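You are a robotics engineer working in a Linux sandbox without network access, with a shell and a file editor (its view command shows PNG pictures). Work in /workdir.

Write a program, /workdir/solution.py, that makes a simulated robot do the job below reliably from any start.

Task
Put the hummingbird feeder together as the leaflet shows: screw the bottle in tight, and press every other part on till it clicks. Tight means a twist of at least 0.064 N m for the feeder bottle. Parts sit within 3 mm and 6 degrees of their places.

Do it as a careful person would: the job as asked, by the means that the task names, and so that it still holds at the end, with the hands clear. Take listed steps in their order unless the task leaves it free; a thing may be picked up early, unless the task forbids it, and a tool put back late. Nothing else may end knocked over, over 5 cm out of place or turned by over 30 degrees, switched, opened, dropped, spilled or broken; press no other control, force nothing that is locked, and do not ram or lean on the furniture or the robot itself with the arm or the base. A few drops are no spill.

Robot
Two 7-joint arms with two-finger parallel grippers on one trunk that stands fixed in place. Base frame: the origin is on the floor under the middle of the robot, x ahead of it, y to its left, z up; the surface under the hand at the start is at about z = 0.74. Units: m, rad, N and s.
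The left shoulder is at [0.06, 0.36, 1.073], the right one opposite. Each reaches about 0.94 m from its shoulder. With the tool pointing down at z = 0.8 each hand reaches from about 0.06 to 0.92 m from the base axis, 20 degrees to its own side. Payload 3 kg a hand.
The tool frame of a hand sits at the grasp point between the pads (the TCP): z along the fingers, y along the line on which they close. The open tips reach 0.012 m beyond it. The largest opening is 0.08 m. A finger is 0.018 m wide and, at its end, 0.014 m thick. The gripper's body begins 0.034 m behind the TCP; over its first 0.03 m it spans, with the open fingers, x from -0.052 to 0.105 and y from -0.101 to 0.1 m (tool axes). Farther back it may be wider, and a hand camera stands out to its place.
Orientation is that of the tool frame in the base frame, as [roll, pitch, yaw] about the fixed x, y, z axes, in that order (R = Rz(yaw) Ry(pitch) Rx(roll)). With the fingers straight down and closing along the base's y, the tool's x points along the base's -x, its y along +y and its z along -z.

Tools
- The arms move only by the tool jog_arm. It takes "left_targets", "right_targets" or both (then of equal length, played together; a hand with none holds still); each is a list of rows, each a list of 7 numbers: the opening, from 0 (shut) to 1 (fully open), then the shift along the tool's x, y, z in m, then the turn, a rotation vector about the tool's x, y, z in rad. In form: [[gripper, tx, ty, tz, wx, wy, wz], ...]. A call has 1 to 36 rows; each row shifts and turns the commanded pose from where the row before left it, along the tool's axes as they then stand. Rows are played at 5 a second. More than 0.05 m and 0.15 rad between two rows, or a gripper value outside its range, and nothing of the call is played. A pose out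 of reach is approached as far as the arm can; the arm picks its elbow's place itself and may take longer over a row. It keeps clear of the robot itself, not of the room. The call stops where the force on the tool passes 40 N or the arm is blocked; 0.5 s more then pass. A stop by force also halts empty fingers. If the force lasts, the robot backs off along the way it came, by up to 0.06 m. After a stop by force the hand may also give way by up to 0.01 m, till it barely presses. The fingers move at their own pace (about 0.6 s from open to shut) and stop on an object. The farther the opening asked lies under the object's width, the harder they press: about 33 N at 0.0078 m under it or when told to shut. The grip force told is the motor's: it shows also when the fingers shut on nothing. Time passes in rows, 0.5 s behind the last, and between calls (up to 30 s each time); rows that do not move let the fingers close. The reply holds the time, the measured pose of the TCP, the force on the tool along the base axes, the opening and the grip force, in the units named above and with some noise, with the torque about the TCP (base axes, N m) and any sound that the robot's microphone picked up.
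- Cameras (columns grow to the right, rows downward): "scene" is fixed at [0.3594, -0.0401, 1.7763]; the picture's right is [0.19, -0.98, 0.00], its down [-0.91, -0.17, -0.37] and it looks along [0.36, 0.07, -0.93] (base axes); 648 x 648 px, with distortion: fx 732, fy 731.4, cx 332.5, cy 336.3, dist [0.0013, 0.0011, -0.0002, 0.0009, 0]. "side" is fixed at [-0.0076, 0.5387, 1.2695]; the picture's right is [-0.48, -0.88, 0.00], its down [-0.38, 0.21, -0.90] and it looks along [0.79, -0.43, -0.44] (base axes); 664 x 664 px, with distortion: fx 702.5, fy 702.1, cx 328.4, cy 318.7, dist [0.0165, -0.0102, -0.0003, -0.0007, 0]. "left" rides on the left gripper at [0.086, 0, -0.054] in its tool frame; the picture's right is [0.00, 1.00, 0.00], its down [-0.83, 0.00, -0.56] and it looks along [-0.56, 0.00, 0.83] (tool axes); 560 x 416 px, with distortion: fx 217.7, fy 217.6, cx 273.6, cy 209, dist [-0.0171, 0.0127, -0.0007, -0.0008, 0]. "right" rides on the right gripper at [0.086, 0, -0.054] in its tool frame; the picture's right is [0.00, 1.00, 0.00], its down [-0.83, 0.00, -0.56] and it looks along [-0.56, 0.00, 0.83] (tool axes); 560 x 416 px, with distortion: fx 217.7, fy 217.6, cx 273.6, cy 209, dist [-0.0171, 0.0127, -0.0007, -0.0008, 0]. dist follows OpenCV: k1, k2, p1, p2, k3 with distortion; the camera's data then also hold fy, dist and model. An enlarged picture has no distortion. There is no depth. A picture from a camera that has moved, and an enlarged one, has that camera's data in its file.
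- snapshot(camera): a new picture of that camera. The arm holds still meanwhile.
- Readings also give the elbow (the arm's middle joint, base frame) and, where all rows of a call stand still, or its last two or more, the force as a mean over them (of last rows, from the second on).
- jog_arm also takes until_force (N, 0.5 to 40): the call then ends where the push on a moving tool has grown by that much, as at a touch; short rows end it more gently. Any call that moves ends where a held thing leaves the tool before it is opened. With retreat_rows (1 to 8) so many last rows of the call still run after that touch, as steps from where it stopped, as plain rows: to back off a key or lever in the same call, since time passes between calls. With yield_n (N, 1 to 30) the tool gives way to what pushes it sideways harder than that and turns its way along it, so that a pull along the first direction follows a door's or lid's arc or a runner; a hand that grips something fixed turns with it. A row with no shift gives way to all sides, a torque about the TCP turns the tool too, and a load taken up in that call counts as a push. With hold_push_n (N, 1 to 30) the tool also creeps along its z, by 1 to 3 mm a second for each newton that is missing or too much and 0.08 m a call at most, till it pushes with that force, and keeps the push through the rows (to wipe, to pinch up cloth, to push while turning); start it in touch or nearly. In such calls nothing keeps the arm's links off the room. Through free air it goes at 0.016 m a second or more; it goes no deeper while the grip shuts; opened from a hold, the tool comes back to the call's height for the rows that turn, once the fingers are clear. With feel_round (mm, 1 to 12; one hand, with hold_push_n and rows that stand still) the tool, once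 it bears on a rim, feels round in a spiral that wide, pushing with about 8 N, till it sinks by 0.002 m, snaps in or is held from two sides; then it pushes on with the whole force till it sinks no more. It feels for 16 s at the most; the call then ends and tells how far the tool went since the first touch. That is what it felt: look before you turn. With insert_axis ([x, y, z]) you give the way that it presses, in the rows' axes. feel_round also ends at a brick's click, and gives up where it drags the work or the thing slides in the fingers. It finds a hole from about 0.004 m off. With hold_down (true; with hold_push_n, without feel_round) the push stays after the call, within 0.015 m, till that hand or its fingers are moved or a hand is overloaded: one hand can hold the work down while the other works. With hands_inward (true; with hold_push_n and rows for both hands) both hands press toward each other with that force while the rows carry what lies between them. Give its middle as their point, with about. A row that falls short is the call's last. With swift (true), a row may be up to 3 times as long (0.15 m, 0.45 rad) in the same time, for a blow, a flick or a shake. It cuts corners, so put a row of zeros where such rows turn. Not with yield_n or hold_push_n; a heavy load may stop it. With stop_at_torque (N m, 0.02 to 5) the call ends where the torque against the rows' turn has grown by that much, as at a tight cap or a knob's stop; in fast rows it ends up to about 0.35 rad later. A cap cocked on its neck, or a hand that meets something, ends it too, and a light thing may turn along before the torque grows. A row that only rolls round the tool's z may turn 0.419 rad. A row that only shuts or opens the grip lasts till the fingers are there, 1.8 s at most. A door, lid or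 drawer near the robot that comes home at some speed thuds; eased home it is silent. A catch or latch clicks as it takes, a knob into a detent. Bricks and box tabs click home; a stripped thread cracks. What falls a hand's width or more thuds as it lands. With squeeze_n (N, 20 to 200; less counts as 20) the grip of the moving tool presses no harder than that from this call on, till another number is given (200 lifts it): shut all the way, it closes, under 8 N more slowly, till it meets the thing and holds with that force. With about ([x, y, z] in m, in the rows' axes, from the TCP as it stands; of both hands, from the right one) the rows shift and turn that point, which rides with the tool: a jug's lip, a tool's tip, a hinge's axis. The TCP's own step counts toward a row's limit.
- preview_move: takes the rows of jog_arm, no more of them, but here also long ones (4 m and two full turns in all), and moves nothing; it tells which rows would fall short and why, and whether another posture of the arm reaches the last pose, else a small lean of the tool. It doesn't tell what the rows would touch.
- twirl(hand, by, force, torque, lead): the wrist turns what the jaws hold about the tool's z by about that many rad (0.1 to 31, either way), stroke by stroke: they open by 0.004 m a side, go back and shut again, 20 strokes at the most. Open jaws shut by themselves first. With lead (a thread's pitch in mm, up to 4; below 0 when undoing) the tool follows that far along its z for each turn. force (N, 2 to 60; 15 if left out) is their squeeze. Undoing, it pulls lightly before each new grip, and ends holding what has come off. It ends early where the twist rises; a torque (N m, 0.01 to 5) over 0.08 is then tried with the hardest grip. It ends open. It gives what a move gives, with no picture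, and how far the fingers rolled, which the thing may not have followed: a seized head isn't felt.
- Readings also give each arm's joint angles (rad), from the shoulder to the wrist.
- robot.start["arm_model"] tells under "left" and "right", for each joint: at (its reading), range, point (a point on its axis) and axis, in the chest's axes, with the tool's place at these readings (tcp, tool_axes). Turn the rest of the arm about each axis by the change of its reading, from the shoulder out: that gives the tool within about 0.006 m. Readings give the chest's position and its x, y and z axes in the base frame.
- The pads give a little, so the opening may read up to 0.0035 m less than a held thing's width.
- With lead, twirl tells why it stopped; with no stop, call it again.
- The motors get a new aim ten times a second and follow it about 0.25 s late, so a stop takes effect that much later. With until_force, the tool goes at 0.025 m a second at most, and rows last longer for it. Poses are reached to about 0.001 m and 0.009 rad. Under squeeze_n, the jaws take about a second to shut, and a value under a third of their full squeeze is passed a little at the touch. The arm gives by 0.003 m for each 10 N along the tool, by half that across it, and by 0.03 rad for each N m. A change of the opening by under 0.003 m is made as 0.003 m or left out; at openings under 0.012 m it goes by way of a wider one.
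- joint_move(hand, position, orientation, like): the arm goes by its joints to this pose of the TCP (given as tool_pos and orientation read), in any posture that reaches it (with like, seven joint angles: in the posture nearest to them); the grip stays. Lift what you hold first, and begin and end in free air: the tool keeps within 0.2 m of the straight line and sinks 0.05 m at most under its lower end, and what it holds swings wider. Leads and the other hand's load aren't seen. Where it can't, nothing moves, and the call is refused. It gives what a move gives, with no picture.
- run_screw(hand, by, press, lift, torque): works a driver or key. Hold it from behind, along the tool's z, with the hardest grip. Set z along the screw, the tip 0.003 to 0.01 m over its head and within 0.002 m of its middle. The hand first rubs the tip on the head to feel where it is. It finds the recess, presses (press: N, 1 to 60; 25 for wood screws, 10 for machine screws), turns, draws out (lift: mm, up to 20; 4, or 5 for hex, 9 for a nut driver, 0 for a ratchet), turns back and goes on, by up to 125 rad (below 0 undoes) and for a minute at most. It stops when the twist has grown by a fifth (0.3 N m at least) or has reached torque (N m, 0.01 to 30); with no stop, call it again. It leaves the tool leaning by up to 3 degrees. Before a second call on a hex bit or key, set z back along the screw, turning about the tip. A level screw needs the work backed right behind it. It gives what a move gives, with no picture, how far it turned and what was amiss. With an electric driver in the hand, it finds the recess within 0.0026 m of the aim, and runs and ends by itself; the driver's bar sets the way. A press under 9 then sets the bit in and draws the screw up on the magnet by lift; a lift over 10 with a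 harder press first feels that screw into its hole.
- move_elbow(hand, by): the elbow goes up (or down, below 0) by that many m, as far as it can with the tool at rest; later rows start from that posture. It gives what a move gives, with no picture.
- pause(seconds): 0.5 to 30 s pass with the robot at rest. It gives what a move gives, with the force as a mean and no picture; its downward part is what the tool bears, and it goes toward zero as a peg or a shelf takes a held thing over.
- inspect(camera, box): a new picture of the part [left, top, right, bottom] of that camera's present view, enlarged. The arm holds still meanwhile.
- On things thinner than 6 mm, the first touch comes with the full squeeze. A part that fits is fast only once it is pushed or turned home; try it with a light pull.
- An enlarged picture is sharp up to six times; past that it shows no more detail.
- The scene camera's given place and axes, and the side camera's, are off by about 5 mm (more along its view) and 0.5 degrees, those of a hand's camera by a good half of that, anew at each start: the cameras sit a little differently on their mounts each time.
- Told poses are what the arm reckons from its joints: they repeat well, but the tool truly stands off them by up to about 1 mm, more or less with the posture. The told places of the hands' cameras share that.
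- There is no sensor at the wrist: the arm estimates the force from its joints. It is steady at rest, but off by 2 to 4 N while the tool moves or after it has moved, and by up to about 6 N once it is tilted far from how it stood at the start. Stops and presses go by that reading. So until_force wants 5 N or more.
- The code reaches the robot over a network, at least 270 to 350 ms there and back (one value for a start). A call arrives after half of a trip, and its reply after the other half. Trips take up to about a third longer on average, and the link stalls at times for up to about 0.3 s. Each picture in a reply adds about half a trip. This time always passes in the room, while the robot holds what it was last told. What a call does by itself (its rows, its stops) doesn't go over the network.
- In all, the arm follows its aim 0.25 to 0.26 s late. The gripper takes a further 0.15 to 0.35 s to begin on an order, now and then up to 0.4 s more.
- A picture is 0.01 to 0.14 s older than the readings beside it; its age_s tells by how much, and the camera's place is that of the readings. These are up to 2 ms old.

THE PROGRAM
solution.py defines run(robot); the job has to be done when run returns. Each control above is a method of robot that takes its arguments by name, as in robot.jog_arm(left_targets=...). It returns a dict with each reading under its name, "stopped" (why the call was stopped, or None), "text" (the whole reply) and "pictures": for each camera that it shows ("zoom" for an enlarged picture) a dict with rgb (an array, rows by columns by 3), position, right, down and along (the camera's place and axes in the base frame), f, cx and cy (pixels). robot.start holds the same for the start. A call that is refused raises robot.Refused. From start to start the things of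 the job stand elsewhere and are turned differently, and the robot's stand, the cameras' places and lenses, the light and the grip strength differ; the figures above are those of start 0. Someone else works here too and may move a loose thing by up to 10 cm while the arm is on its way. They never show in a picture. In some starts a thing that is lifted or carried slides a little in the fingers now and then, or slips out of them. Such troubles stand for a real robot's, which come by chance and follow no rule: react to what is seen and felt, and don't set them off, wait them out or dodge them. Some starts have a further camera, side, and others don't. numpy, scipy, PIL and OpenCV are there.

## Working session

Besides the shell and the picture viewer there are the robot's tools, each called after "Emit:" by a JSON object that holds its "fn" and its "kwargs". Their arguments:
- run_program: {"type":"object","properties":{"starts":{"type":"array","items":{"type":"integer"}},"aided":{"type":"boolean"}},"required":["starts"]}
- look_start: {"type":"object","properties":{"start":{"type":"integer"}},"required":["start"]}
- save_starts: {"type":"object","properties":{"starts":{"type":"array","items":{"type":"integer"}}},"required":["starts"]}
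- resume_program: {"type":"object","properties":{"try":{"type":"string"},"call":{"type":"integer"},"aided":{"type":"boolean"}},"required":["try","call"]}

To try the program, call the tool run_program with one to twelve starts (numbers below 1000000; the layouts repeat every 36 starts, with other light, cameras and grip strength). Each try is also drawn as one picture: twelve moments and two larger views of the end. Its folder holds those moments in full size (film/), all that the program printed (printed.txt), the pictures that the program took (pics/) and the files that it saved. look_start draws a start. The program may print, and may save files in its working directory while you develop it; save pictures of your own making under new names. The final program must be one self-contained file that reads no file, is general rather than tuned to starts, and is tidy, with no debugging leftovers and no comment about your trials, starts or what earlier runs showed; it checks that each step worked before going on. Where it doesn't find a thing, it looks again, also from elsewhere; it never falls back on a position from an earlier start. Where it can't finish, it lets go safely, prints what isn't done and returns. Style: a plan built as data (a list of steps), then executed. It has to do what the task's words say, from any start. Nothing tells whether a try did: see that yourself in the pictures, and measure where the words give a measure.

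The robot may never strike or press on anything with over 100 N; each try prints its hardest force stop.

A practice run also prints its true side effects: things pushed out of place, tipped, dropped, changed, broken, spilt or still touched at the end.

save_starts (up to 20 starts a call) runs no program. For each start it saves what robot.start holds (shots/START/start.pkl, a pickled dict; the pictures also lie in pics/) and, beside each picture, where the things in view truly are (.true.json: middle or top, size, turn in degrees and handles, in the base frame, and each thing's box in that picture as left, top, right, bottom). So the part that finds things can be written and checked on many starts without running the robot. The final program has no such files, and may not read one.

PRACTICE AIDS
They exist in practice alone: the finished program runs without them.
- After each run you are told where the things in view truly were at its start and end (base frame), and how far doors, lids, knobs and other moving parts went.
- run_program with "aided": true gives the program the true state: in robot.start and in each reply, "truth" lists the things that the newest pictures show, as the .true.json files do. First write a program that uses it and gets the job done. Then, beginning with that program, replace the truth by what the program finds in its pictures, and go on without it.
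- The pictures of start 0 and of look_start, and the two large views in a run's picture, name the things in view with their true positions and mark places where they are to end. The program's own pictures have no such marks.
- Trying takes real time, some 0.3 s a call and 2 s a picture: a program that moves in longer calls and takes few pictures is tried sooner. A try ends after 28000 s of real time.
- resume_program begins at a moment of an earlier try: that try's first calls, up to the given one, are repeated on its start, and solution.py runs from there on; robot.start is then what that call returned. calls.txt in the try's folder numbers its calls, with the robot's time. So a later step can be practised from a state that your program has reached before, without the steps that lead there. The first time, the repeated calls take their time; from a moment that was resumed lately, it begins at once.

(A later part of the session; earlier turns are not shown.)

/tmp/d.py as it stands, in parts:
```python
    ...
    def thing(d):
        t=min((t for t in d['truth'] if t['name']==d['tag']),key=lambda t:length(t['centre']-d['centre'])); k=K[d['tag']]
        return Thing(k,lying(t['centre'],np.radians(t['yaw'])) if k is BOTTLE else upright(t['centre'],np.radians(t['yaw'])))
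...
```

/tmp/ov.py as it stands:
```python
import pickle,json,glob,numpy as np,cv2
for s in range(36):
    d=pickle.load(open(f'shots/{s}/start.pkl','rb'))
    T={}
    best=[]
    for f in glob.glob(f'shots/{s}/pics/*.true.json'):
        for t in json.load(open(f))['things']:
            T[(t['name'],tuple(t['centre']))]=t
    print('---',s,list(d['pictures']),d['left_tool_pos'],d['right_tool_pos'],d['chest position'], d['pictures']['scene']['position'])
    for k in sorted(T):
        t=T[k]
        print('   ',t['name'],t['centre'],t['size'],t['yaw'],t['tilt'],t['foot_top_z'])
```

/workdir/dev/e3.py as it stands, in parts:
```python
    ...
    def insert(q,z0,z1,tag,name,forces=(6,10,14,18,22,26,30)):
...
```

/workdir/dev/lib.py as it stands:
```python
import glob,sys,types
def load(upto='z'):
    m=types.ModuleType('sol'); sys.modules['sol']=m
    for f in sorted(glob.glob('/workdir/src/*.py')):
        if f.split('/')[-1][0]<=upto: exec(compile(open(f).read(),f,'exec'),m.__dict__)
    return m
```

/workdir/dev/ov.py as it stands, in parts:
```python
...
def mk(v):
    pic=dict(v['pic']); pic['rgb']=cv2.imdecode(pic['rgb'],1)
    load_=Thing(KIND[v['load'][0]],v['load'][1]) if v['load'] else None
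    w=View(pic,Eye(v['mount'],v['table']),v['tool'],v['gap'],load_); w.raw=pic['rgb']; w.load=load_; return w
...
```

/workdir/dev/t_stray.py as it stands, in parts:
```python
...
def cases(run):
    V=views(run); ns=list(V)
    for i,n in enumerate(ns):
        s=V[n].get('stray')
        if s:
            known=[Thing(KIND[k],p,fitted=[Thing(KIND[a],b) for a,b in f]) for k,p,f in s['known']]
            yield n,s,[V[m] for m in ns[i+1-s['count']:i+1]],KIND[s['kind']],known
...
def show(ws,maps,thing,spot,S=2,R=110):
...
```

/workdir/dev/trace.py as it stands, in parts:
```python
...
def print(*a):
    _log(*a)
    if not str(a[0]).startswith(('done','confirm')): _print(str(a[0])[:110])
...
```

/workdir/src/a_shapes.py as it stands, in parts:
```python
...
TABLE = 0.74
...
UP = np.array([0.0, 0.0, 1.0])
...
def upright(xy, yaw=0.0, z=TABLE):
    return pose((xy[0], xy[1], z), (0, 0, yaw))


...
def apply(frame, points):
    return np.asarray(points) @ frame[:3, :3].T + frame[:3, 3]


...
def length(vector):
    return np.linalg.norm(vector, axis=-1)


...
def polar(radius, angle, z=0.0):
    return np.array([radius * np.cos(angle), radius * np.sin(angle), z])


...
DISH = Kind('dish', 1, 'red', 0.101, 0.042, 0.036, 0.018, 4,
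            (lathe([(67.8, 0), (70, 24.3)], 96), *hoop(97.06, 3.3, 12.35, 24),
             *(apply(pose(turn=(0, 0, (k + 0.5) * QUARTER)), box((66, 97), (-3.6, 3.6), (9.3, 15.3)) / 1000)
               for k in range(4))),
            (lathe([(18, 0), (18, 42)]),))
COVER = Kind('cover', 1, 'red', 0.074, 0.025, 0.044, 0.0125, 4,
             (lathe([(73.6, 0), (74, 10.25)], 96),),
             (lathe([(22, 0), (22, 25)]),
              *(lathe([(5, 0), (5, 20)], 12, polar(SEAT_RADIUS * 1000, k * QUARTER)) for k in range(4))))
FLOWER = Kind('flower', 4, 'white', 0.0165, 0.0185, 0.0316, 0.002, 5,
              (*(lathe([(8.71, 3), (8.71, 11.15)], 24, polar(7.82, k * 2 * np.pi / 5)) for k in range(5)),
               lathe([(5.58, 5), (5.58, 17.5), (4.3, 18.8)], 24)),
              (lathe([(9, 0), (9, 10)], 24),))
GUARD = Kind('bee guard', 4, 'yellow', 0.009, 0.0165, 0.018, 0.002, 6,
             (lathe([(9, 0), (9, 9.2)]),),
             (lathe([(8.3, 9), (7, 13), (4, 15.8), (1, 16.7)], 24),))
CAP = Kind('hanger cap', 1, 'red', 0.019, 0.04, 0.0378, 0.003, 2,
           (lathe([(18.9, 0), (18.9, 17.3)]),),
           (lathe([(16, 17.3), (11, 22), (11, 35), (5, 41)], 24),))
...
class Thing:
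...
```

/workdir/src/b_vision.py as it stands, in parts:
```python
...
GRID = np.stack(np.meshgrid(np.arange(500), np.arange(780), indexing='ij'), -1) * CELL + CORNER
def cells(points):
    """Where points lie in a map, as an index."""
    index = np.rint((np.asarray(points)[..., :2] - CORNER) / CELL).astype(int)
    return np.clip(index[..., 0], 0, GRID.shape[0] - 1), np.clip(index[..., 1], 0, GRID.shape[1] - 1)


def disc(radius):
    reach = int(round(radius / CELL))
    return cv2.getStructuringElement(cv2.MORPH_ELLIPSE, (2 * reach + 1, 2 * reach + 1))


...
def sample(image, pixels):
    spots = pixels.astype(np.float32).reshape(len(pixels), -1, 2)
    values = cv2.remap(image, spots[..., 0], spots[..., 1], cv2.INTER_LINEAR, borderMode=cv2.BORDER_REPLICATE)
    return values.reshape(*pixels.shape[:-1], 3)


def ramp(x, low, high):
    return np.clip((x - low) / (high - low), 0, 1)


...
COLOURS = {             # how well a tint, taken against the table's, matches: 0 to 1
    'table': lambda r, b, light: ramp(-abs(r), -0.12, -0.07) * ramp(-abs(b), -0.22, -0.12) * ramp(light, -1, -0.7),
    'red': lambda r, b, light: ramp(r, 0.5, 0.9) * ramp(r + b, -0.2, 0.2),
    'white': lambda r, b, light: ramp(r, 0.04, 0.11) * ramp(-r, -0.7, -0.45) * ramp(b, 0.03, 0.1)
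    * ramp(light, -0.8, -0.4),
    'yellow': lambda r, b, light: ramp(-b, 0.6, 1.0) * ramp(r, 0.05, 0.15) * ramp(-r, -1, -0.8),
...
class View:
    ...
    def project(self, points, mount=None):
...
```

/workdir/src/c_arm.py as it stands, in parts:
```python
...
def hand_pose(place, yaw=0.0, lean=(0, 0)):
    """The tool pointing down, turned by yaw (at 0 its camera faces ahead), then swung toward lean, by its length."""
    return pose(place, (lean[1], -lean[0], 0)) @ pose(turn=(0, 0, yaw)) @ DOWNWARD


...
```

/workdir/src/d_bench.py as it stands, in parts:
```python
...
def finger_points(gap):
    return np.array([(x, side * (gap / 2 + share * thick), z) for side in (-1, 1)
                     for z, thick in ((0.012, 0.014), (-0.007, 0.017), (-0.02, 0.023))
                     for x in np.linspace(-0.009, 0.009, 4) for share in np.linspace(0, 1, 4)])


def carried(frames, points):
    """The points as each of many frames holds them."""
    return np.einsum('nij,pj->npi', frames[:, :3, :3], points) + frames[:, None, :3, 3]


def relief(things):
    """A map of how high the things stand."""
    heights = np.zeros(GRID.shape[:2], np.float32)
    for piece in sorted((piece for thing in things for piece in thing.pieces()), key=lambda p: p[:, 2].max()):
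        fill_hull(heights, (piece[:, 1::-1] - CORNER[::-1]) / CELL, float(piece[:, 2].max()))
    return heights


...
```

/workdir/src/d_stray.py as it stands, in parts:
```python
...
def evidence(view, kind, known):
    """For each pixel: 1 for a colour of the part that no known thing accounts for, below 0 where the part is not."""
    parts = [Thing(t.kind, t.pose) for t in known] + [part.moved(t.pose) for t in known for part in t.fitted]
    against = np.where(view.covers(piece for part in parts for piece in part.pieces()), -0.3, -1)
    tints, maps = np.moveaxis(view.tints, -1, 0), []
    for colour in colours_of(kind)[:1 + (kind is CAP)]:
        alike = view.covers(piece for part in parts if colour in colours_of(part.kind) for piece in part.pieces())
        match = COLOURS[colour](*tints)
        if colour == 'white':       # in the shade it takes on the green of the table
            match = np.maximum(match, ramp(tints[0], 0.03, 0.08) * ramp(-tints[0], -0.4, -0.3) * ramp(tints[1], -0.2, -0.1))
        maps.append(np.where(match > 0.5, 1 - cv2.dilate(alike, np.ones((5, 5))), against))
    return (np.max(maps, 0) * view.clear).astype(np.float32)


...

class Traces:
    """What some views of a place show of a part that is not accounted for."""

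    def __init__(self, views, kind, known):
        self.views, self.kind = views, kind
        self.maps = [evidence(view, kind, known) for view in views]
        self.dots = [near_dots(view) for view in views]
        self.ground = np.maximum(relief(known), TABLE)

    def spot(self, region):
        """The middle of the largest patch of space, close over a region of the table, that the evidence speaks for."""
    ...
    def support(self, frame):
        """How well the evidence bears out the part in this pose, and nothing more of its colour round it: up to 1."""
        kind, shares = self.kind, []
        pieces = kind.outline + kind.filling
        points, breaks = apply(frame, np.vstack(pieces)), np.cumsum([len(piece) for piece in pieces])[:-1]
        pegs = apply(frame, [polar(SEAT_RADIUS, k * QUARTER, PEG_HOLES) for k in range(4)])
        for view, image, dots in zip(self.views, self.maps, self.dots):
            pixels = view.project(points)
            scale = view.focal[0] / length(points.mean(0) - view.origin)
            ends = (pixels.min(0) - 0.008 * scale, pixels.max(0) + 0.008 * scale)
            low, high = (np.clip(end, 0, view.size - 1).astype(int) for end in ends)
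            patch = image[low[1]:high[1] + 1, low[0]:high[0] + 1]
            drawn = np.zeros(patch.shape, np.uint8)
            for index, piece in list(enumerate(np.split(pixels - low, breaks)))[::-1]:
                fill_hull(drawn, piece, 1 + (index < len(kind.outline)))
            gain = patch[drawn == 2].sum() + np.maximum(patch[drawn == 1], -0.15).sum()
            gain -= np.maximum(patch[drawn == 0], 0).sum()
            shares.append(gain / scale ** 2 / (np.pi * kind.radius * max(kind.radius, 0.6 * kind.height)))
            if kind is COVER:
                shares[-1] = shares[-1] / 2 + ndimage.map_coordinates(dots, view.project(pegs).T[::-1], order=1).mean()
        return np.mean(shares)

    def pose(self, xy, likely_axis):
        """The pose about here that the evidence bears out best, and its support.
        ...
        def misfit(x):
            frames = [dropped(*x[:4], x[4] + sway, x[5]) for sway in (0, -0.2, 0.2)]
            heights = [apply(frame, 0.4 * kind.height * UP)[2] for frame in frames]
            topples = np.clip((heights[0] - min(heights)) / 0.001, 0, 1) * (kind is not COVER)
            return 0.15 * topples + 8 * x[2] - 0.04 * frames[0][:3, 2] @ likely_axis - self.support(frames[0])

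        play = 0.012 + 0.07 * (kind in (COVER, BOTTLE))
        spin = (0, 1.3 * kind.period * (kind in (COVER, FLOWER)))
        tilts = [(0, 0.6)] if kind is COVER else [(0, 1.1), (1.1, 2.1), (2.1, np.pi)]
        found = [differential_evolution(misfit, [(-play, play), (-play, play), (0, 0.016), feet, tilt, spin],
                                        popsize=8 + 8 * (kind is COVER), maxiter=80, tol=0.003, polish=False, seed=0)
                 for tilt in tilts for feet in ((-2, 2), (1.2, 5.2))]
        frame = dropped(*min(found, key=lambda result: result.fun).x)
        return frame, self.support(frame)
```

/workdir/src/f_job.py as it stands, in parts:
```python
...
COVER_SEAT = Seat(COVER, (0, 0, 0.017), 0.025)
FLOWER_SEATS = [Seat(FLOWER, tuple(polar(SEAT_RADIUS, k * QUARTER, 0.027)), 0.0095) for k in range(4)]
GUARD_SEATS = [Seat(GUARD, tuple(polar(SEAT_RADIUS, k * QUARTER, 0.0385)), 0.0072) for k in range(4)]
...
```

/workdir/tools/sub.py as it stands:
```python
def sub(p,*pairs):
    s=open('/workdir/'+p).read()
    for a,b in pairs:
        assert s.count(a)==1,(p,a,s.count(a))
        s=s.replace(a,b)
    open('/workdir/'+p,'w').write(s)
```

View /tmp/ov.png

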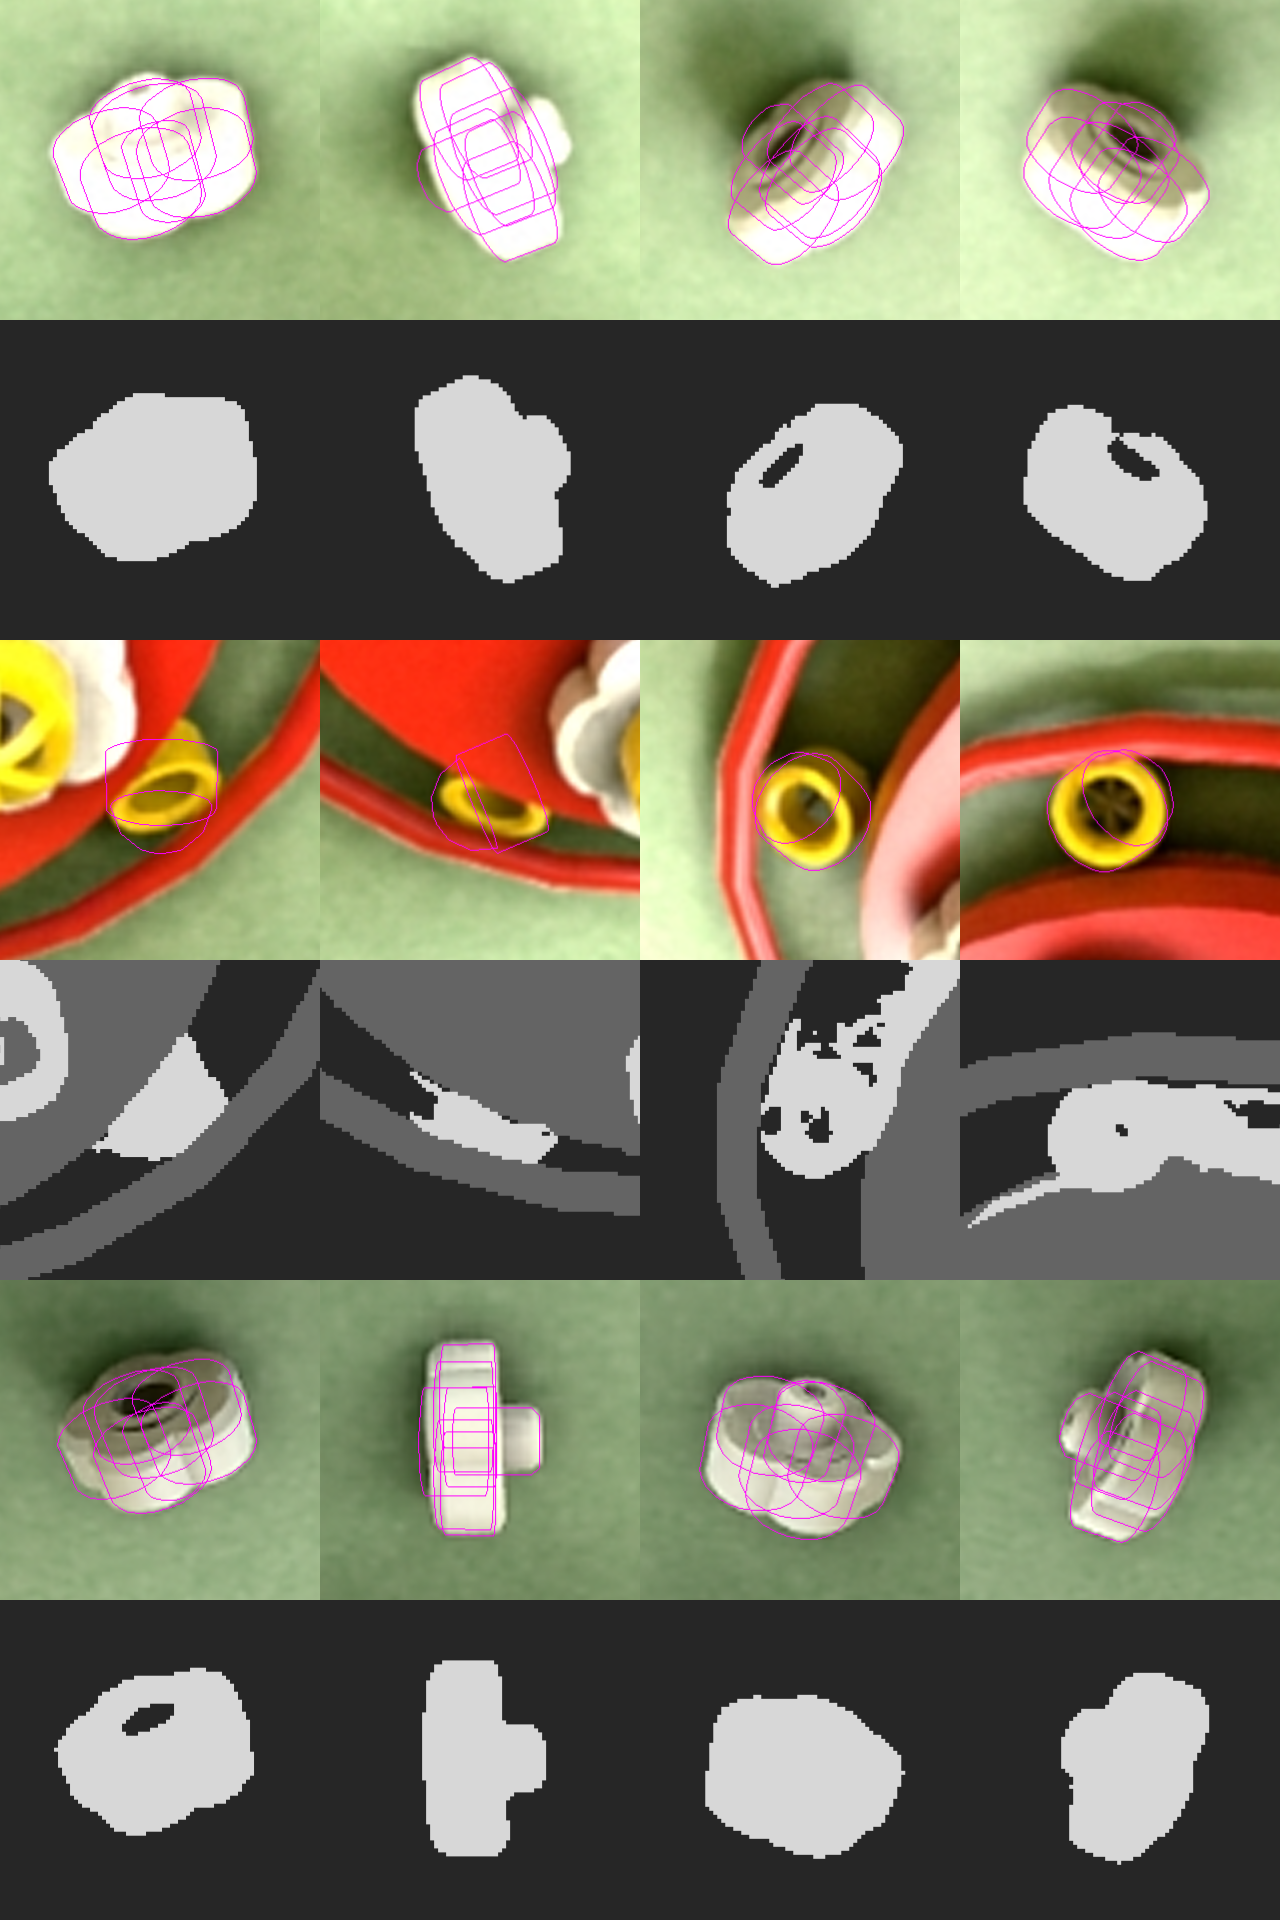

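```bash
cd /workdir; cat > dev/t_flip.py <<'E'
import sys; sys.path.insert(0,'/workdir/dev')
from t_stray import *
import scipy.optimize as so
de=so.differential_evolution
def de2(f,b,**k):
    r=de(f,b,**k); print('   ',np.round(r.x[:3]*1e3,1),np.degrees(r.x[3:]).round(),round(r.fun,3),r.nit); return r
sys.modules['sol'].differential_evolution=de2
run,n=sys.argv[1].split(':')
for m,s,vs,kind,known in cases(run):
    if m==int(n):
        ws=[mk(v) for v in vs]; tr=Traces(ws,kind,known); spot=tr.spot((length(GRID-s['xy'])<s['reach'])&s['margin']); tr.pose(spot,UP)
        if kind is GUARD:
            for w,m in zip(ws,tr.maps):
                px=w.project(np.r_[spot,0.75]); y,x=np.nonzero(m>0.5); d=np.hypot(x-px[0],y-px[1])
                print(np.percentile(w.tints[y[d<9],x[d<9],2],[5,25,50,95]).round(2).tolist(),np.percentile(w.tints[y[(d>18)&(d<40)],x[(d>18)&(d<40)],2],[5,50,75,95]).round(2).tolist() if ((d>18)&(d<40)).any() else '')
E
python3 dev/t_flip.py 027_start5:530; python3 dev/t_flip.py 027_start5:945;  python3 dev/t_flip.py 027_start23:882
```

```text
    [-0.7  1.7  0. ] [-79.  42.  49.] -0.319 44
    [-0.1 -2.6  0. ] [82. 44. 26.] -0.295 46
    [-0.3 -2.6  0.2] [93. 92. 91.] -0.626 35
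    [-0.4 -2.4  0.1] [93. 93. 20.] -0.626 32
    [-0.1  0.6  0.1] [ 90. 154.  74.] -0.348 68
    [-0.2  0.2  0.1] [ 93. 154.  13.] -0.346 62
    [-1.3  1.7 11.7] [-16.   1.   0.] -0.189 80
    [ 1.6 -0.4  1.5] [129.  61.   0.] -0.258 80
    [ 0.3 -0.7  0.3] [96. 73.  0.] -0.268 80
    [ 0.4 -0.7  0.4] [94. 75.  0.] -0.27 80
    [-0.5  2.4  0. ] [-25. 178.   0.] -0.255 80
    [-0.5  1.6  0. ] [112. 180.   0.] -0.244 80
[-0.67, -0.46, -0.27, 0.05] [-0.33, 0.14, 0.2, 0.3]
[-1.08, -0.77, -0.45, -0.06] [-1.14, -0.4, -0.32, -0.22]
[-1.04, -0.86, -0.58, -0.01] [-1.63, -1.35, -1.18, -0.54]
[-1.49, -1.18, -0.9, 0.11] [-1.66, -1.19, -1.07, -0.24]
    [-0.2  0.1  0.1] [-31.   1.   0.] -0.969 28
    [-0.1 -0.   0.3] [238.   1.   0.] -0.97 28
    [-1.9 -1.2  4.3] [31. 93.  0.] -0.864 33
    [ 0.9 -1.5  4.1] [115.  89.   0.] -0.852 52
    [-0.1  0.   7.3] [109. 180.   0.] -0.922 38
    [-0.1  0.   7.4] [210. 180.   0.] -0.923 25
[-1.18, -1.07, -1.0, -0.67] [-1.08, -0.33, -0.11, 0.04]
[-1.09, -0.8, -0.63, -0.28] [-0.64, -0.1, 0.09, 0.28]
[-0.65, -0.55, -0.48, -0.39] [-0.92, -0.34, -0.18, -0.03]
[-0.89, -0.8, -0.68, -0.38] [-1.11, -0.26, 0.01, 0.23]
```

```bash
cd /workdir; python3 - <<'E'
import sys; sys.path.insert(0,'tools')
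from sub import sub
sub('src/d_stray.py',
("""    tints, maps = np.moveaxis(view.tints, -1, 0), []
""","""    (r, b, light), maps = np.moveaxis(view.tints, -1, 0), []
"""),
("""        match = COLOURS[colour](*tints)
        if colour == 'white':       # in the shade it takes on the green of the table
            match = np.maximum(match, ramp(tints[0], 0.03, 0.08) * ramp(-tints[0], -0.4, -0.3) * ramp(tints[1], -0.2, -0.1))
        maps.append(np.where(match > 0.5, 1""","""        match = COLOURS[colour](r, b, light) > 0.5
        if colour == 'white':       # in the shade, white takes on the green of the table
            match |= (r > 0.055) & (r < 0.35) & (b > -0.15)
        if colour == 'yellow':      # in the shade of red things, the table looks dark yellow
            match &= light > -1.1
        maps.append(np.where(match, 1"""),
("""        tilts = [(0, 0.6)] if kind is COVER else [(0, 1.1), (1.1, 2.1), (2.1, np.pi)]
        found = [differential_evolution(misfit, [(-play, play), (-play, play), (0, 0.016), feet, tilt, spin],
                                        popsize=8 + 8 * (kind is COVER), maxiter=80, tol=0.003, polish=False, seed=0)
                 for tilt in tilts for feet in ((-2, 2), (1.2, 5.2))]
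""","""        tilts = [(0, 0.6)] if kind is COVER else [(0, 1.9), (1.9, np.pi)]
        found = [differential_evolution(misfit, [(-play, play), (-play, play), (0, 0.016), feet, tilt, spin],
                                        popsize=12 if kind is COVER else 8, maxiter=60, polish=False, seed=0)
                 for tilt in tilts for feet in ((0, 2.3), (2.1, 4.4), (4.2, 6.5))]
"""))
E
(python3 dev/t_stray.py 027_start5 > /tmp/a.txt &) ; python3 dev/t_stray.py 027_start23 | cut -c5-; sleep 20; cut -c5- /tmp/a.txt
```

```text
start23 272 flower 15s q 0.74 rest 0.29 tilt 24 true 149 [3.  0.5 4.2]
start23 298 flower 11s q 0.60 rest 0.41 tilt 85 true 90 [ 0.3 -0.2  1. ]
start23 322 flower 11s q 0.79 rest 0.55 tilt 153 true 148 [0.3 0.6 0.5]
start23 348 flower 11s q 0.61 rest 0.39 tilt 87 true 90 [ 0.7 -0.1  0.8]
start23 372 flower 13s q 0.79 rest 0.53 tilt 152 true 148 [0.6 0.  0.4]
start23 398 flower 11s q 0.60 rest 0.35 tilt 88 true 90 [0.2 0.2 0.4]
start23 440 flower 13s q -0.32 rest 0.09 tilt 85 true 148 [-191.9   48.7    5.7]
start23 470 flower 11s q 0.78 rest 0.60 tilt 153 true 148 [0.4 0.9 0.4]
start23 496 flower 13s q 0.61 rest 0.42 tilt 87 true 90 [0.7 0.2 0.9]
start23 520 flower 12s q 0.79 rest 0.51 tilt 153 true 148 [1.  0.1 0.5]
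start23 546 flower 11s q 0.61 rest 0.36 tilt 87 true 90 [0.4 0.2 1.3]
start23 570 flower 12s q 0.91 rest 0.98 tilt 1 true 0 [0.1 0.3 0.4]
start23 604 flower 10s q 0.89 rest 0.29 tilt 1 true 0 [ 0.3  0.1 -0.5]
start23 630 flower 12s q 0.93 rest 0.98 tilt 1 true 0 [0.4 0.3 0.3]
start23 676 flower 12s q 0.65 rest 0.42 tilt 90 true 90 [0.1 0.2 0.9]
start23 698 flower 10s q 0.60 rest 0.45 tilt 88 true 90 [0.6 0.2 1.2]
start23 724 flower 11s q 0.91 rest 0.99 tilt 2 true 0 [-0.   0.1  0.5]
start23 787 bee guard 6s q 0.56 rest 0.92 tilt 1 true 0 [0.3 0.4 0.3]
start23 817 bee guard 12s q 0.49 rest 0.40 tilt 69 true 150 [4.6 3.4 6.3]
start23 882 bee guard 5s q 0.97 rest 0.00 tilt 180 true 0 [ 0.4  0.6 -6.5]
start23 924 bee guard no spot
start23 924 bee guard 5s q -0.96 rest 0.00 tilt 59 true 150 [-194.5  154.4    4. ]
start23 1004 bee guard no spot
start23 1004 bee guard 6s q -0.77 rest 0.00 tilt 93 true 150 [-204.6  465.3    1. ]
start23 1038 bee guard 5s q 0.85 rest 0.00 tilt 5 true 0 [-0.4  0.1  1.2]
start23 1184 bee guard 4s q 1.13 rest 0.00 tilt 162 true 0 [-0.2 -0.6 -5.4]
start23 1216 bee guard 6s q 0.66 rest 0.74 tilt 110 true 150 [-0.2 -2.9  0.8]
```

```bash
cd /workdir; cut -c5- /tmp/a.txt;  python3 dev/t_flip.py 027_start23:1216 | head -6;  python3 dev/t_flip.py 027_start23:272; python3 dev/t_stray.py 027_start23:272,1216,1184
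```

```text
    [-1.7 -1.4  0.4] [ 64. 109.   0.] -0.63 33
    [1.4 0.8 0.2] [185.  99.   0.] -0.638 25
    [-2.9  1.1  0.6] [359.  88.   0.] -0.622 24
    [-1.5 -1.5  0.1] [ 65. 110.   0.] -0.639 23
    [1.4 1.3 0.1] [201. 112.   0.] -0.637 29
    [-2.2  1.4  0.3] [331. 136.   0.] -0.601 25
    [-0.   0.1  2.8] [126.  13.  20.] -0.712 60
    [0.4 0.1 2.9] [181.  24.  40.] -0.748 34
    [-1.2 -0.   4.8] [320.   2.  48.] -0.702 21
    [-0.7  0.1  0.1] [  6. 164.  34.] -0.703 50
    [-0.8 -0.2  1.7] [143. 180.  28.] -0.666 23
    [-1.3  0.3  0.5] [353. 152.  23.] -0.717 48
027_start23 272 flower 14s q 0.74 rest 0.29 tilt 24 true 149 [3.  0.5 4.2]
027_start23 1184 bee guard 4s q 1.13 rest 0.00 tilt 162 true 0 [-0.2 -0.6 -5.4]
027_start23 1216 bee guard 6s q 0.66 rest 0.74 tilt 110 true 150 [-0.2 -2.9  0.8]
```

View /tmp/ov.png

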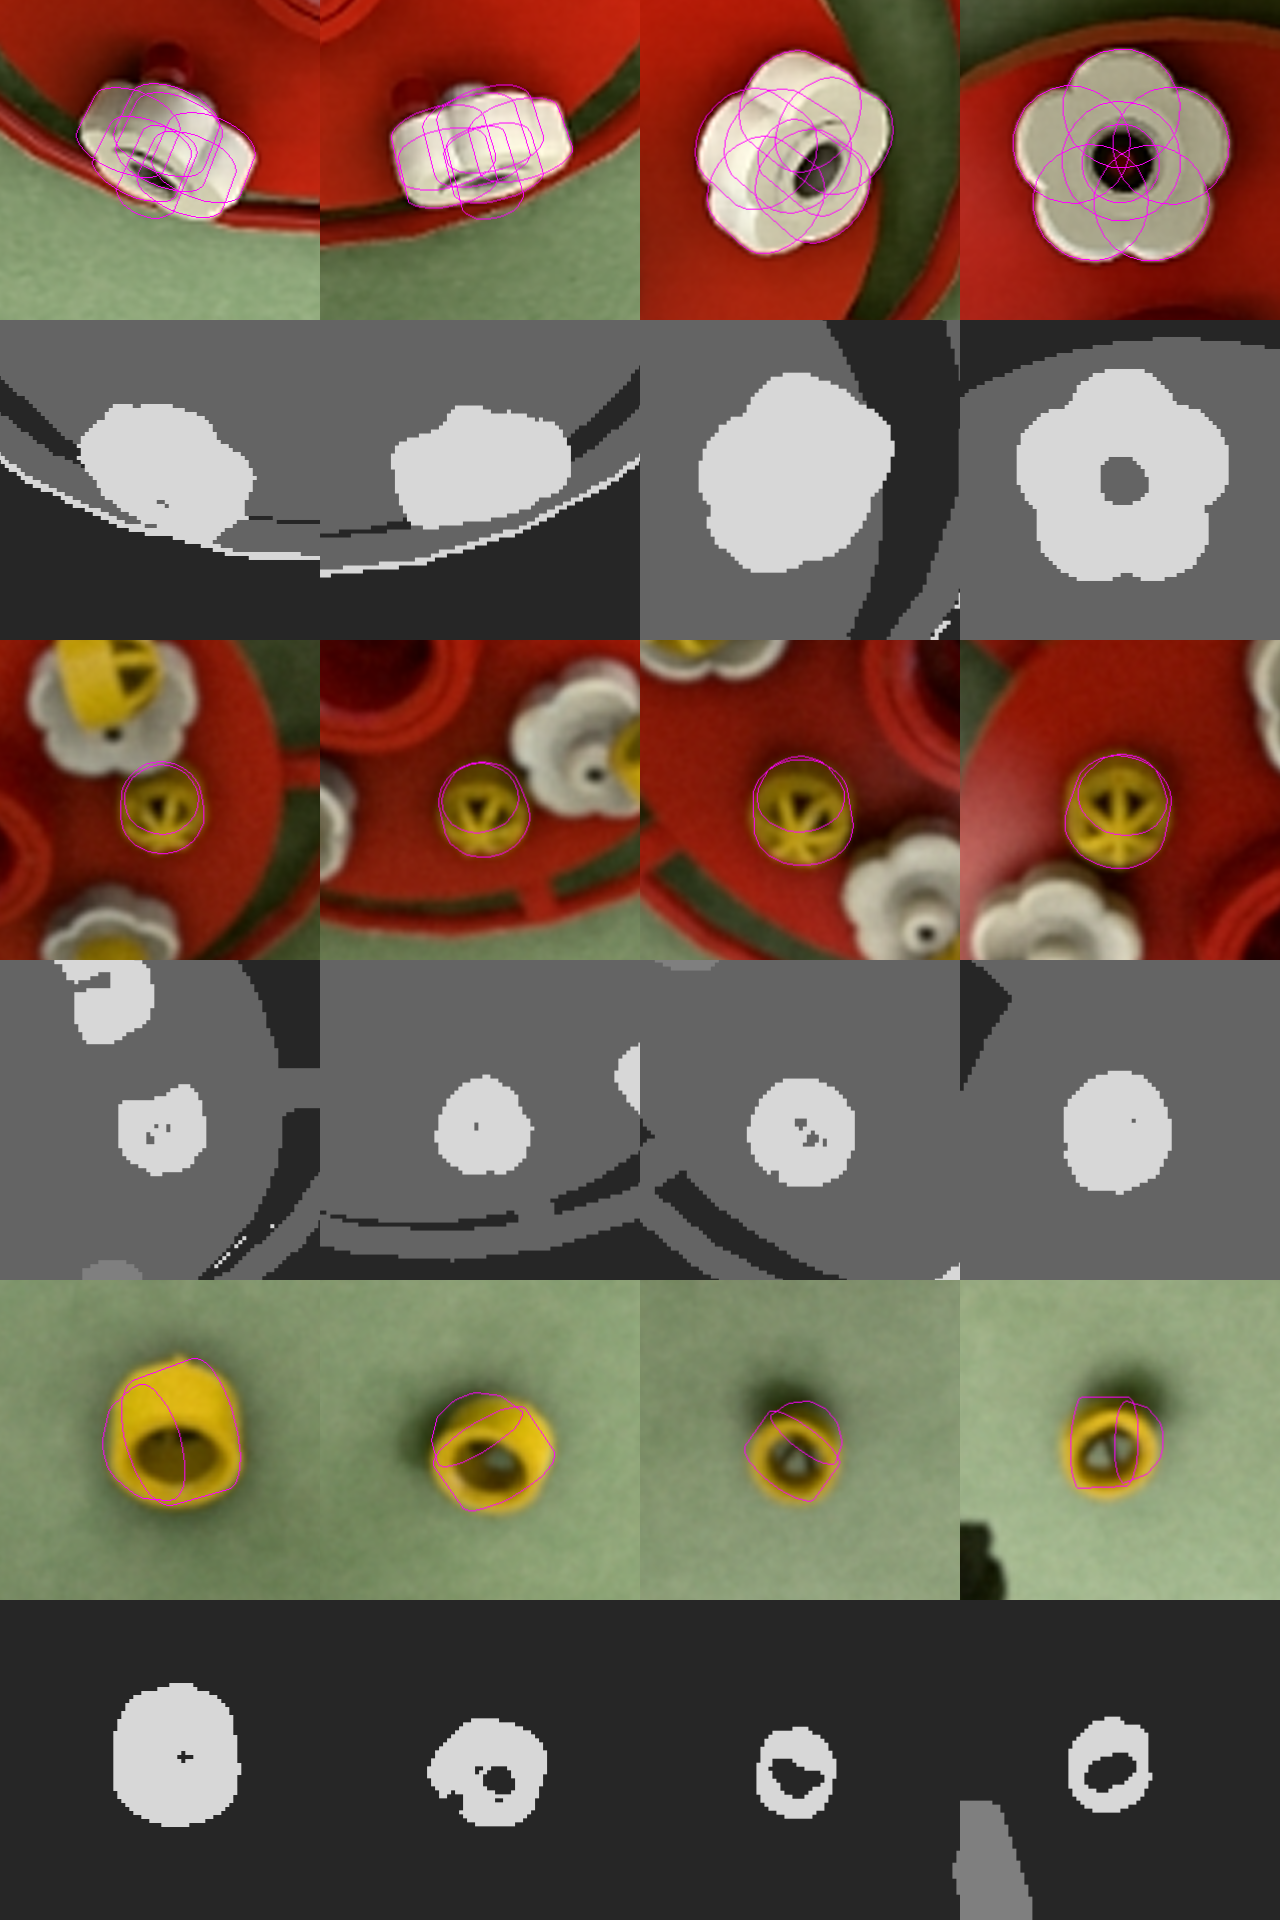

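```bash
cd /workdir; python3 - <<'E'
import sys; sys.path.insert(0,'tools')
from sub import sub
sub('src/d_stray.py',
("""            gain = patch[drawn == 2].sum() + np.maximum(patch[drawn == 1], -0.15).sum()
""","""            gain = patch[drawn == 2].sum() + np.maximum(patch[drawn == 1], -0.15 if kind is CAP else -1).sum()
"""),
("""                shares[-1] = shares[-1] / 2 + ndimage.map_coordinates(dots, view.project(pegs).T[::-1], order=1).mean()
""","""                shares[-1] = shares[-1] / 2 + ndimage.map_coordinates(dots, view.project(pegs).T[::-1], order=1).mean()
            if kind in (FLOWER, GUARD):
                shares[-1] += socket_shows(view, frame)
"""),
("""class Traces:""","""SOCKET = np.array([[polar(radius, k * np.pi / 6, 0.0005) for k in range(12)] for radius in (0.0078, 0.0035)])


def socket_shows(view, frame):
    \"\"\"Above 0 if a small part's foot faces the camera and its socket shows dark there, below 0 if it does not show.\"\"\"
    sight = frame[:3, 3] - view.origin
    rim, hollow = sample(view.tints, view.project(apply(frame, SOCKET)))[..., 2]
    contrast = np.clip(rim - hollow, -0.1, 0.6)
    return ramp(frame[:3, 2] @ sight / length(sight), 0.1, 0.4) * (contrast.mean() - contrast.std() - 0.1)


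class Traces:"""))
E
cat > dev/allstray.sh <<'E'
#!/bin/bash
cd /workdir; export OMP_NUM_THREADS=1 OPENBLAS_NUM_THREADS=1
python3 dev/t_stray.py $1 > /tmp/a.txt 2>&1 & python3 dev/t_stray.py $2 > /tmp/b.txt 2>&1; wait; cat /tmp/a.txt /tmp/b.txt | cut -c10- | sed 's/bee guard/guard/'
E
chmod +x dev/allstray.sh; dev/allstray.sh 027_start5 "027_start23:272,298,322,604,676,787,817,882,1038,1184,1216 027_start2"
```

```text
5 241 flower 25s q 0.60 rest 0.32 tilt 15 true 18 [ 1.2  0.9 -0.6]
5 270 flower 17s q 0.78 rest 0.39 tilt 87 true 90 [0.3 0.7 1.5]
5 298 flower 16s q 0.88 rest 0.97 tilt 4 true 0 [0.7 0.9 0.8]
5 330 flower 22s q -0.74 rest 0.00 tilt 5 true 0 [17.8 86.5  1. ]
5 348 flower 28s q -0.49 rest 0.00 tilt 5 true 0 [-92.2  50.8   1. ]
5 373 flower 28s q -0.47 rest 0.00 tilt 6 true 0 [-32.9 100.9   1.1]
5 417 flower 18s q -0.40 rest 0.16 tilt 6 true 0 [-82.   98.9   1.1]
5 468 flower 28s q -0.43 rest 0.00 tilt 2 true 0 [ 62.3 -48.    0.5]
5 504 flower 20s q 0.62 rest 0.39 tilt 2 true 0 [0.8 0.5 0.8]
5 530 flower 22s q 0.87 rest 0.38 tilt 87 true 90 [-0.1  0.1  1.6]
5 563 flower 28s q -0.49 rest 0.21 tilt 80 true 0 [ -53.6 -185.9   33. ]
5 580 flower 26s q -0.42 rest 0.00 tilt 5 true 0 [ -64.6 -112.     1. ]
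5 613 flower 28s q -0.14 rest 0.18 tilt 64 true 90 [-64.  217.6  24.6]
5 628 flower 25s q 0.06 rest 0.18 tilt 2 true 90 [-181.2   54.4   -4.7]
5 658 flower 27s q -0.04 rest 0.00 tilt 4 true 0 [41.5 -2.5  0.9]
5 682 flower 18s q -0.68 rest 0.00 tilt 86 true 0 [-36.8  52.    7.6]
5 706 flower 26s q -0.63 rest 0.00 tilt 3 true 0 [-69.7 -12.3   0.7]
5 728 flower 27s q -0.50 rest 0.00 tilt 5 true 0 [-75.7  45.8   1. ]
5 777 flower 17s q 0.70 rest 0.22 tilt 4 true 3 [0.2 1.1 0.1]
5 801 flower 25s q -0.27 rest 0.95 tilt 6 true 0 [ 1.8 11.1  1.1]
5 908 guard no spot
5 908 guard 9s q -0.32 rest 0.00 tilt 0 true 151 [-170.9 -141.2    0.4]
5 945 guard 8s q 0.65 rest 0.00 tilt 0 true 0 [-0.1  0.   0.1]
3]
23 272 flower 24s q 1.07 rest 0.29 tilt 154 true 149 [0.9 0.7 0. ]
23 298 flower 19s q 0.72 rest 0.43 tilt 87 true 90 [ 0.7 -0.3  0.9]
23 322 flower 14s q 1.13 rest 0.55 tilt 152 true 148 [-0.2  0.7  0.4]
23 604 flower 15s q 0.89 rest 0.28 tilt 0 true 0 [ 0.5  0.1 -0.5]
23 676 flower 17s q 0.87 rest 0.41 tilt 89 true 90 [0.3 0.5 1.1]
23 787 guard 10s q 0.54 rest 0.93 tilt 0 true 0 [0.2 0.4 0.3]
23 817 guard 17s q 0.50 rest 0.40 tilt 164 true 150 [3.4 0.7 0.4]
23 882 guard 9s q 0.88 rest 0.00 tilt 0 true 0 [0.4 0.5 0.2]
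23 1038 guard 8s q 0.85 rest 0.00 tilt 4 true 0 [-0.3  0.1  1. ]
23 1184 guard 8s q 1.03 rest 0.00 tilt 2 true 0 [-0.8  0.   0.8]
23 1216 guard 9s q 0.94 rest 0.74 tilt 145 true 150 [-1.2  0.4  0.5]
2 346 flower 13s q 0.88 rest 0.99 tilt 5 true 0 [-0.4  0.   1. ]
2 373 flower 14s q 0.86 rest 0.28 tilt 5 true 0 [ 0.4 -0.1  1.3]
2 399 flower 17s q 0.84 rest 0.37 tilt 86 true 90 [-0.7 -0.4  1.8]
2 423 flower 15s q 1.15 rest 0.67 tilt 152 true 147 [0.3 0.5 0.4]
2 447 flower 16s q 0.68 rest 0.36 tilt 93 true 90 [ 0.1 -0.   1.3]
2 471 flower 13s q 0.88 rest 1.00 tilt 5 true 0 [ 0.2 -0.3  1. ]
2 502 flower 15s q 0.90 rest 0.99 tilt 6 true 0 [0.1 0.1 1.1]
2 534 flower 12s q 0.87 rest 0.31 tilt 2 true 0 [-0.4 -0.   1.4]
2 560 flower 17s q 0.65 rest 0.33 tilt 92 true 90 [ 0.2 -0.5  1.4]
2 584 flower 15s q 0.87 rest 0.99 tilt 5 true 0 [ 0.2 -0.2  1. ]
2 614 flower 15s q 0.89 rest 0.98 tilt 6 true 0 [-0.1 -0.   1.1]
2 646 flower 14s q 1.58 rest 0.97 tilt 175 true 180 [ 0.2 -0.8  0.9]
```

```bash
cd /workdir; cat > dev/t_sg.py <<'E'
import sys; sys.path.insert(0,'/workdir/dev')
from ov import *
rng=np.random.default_rng(0)
def dish(nf,ng):
    f=[Thing(COVER,pose(COVER_SEAT.place))]+[Thing(FLOWER,pose(s.place,(0,0,rng.uniform(0,1.2)))) for s in FLOWER_SEATS[:nf]]+[Thing(GUARD,pose(s.place)) for s in GUARD_SEATS[:ng]]
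    return Thing(DISH,upright((0.65,0.0),rng.uniform(0,1.5)),fitted=f)
def ok(H,thing,gap,spare,rises,offs):
    centre,axis=apply(thing.pose,(thing.kind.ledge+0.008)*UP),thing.pose[:3,2]
    tools=np.array([hand_pose(centre+r*UP+polar(o,y),y,polar(t,y)[:2]) for t in (0,-0.25,0.25,-0.5) for y in np.radians(np.arange(0,360,15)) for r in rises for o in offs])
    F=carried(tools,finger_points(gap)); return np.any(~np.any(F[...,2]<cv2.dilate(H,disc(spare))[cells(F)]+0.0005,1))
for kind in (GUARD,FLOWER):
    res=[]
    while len(res)<60:
        d=dish(4,rng.integers(4)) if kind is GUARD else dish(rng.integers(4),0); H=np.maximum(relief([d]),TABLE)
        xy=d.xy+rng.uniform(-.07,.07,2)
        th=Thing(kind,upright(xy,0,0.7673)); P=np.vstack([p*(k,k,1) for p in kind.outline for k in (0.1,0.5,0.85)])
        if length(xy-d.xy)>0.07 or H[cells(apply(th.pose,P))].max()>0.768: continue
        w=kind.waist; R=(0.004,0.007,0.01)
        res.append([ok(H,th,w+.01,.0025,R,(0,)),ok(H,th,w+.006,.0025,R,(0,)),ok(H,th,w+.006,0,R,(0,)),ok(H,th,w+.006,0,R,(0,.005,-.005)),ok(H,th,w+.006,0,R+(0.0135,),(0,.005,-.005)),ok(H,th,w+.006,.0025,R+(0.0135,),(0,.005,-.005))])
    print(kind.name,np.mean(res,0).round(2))
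E
python3 dev/t_sg.py
```

```text
bee guard [0.6  0.63 0.77 0.85 1.   0.83]
flower [0.95 0.95 0.95 0.97 1.   0.97]
```

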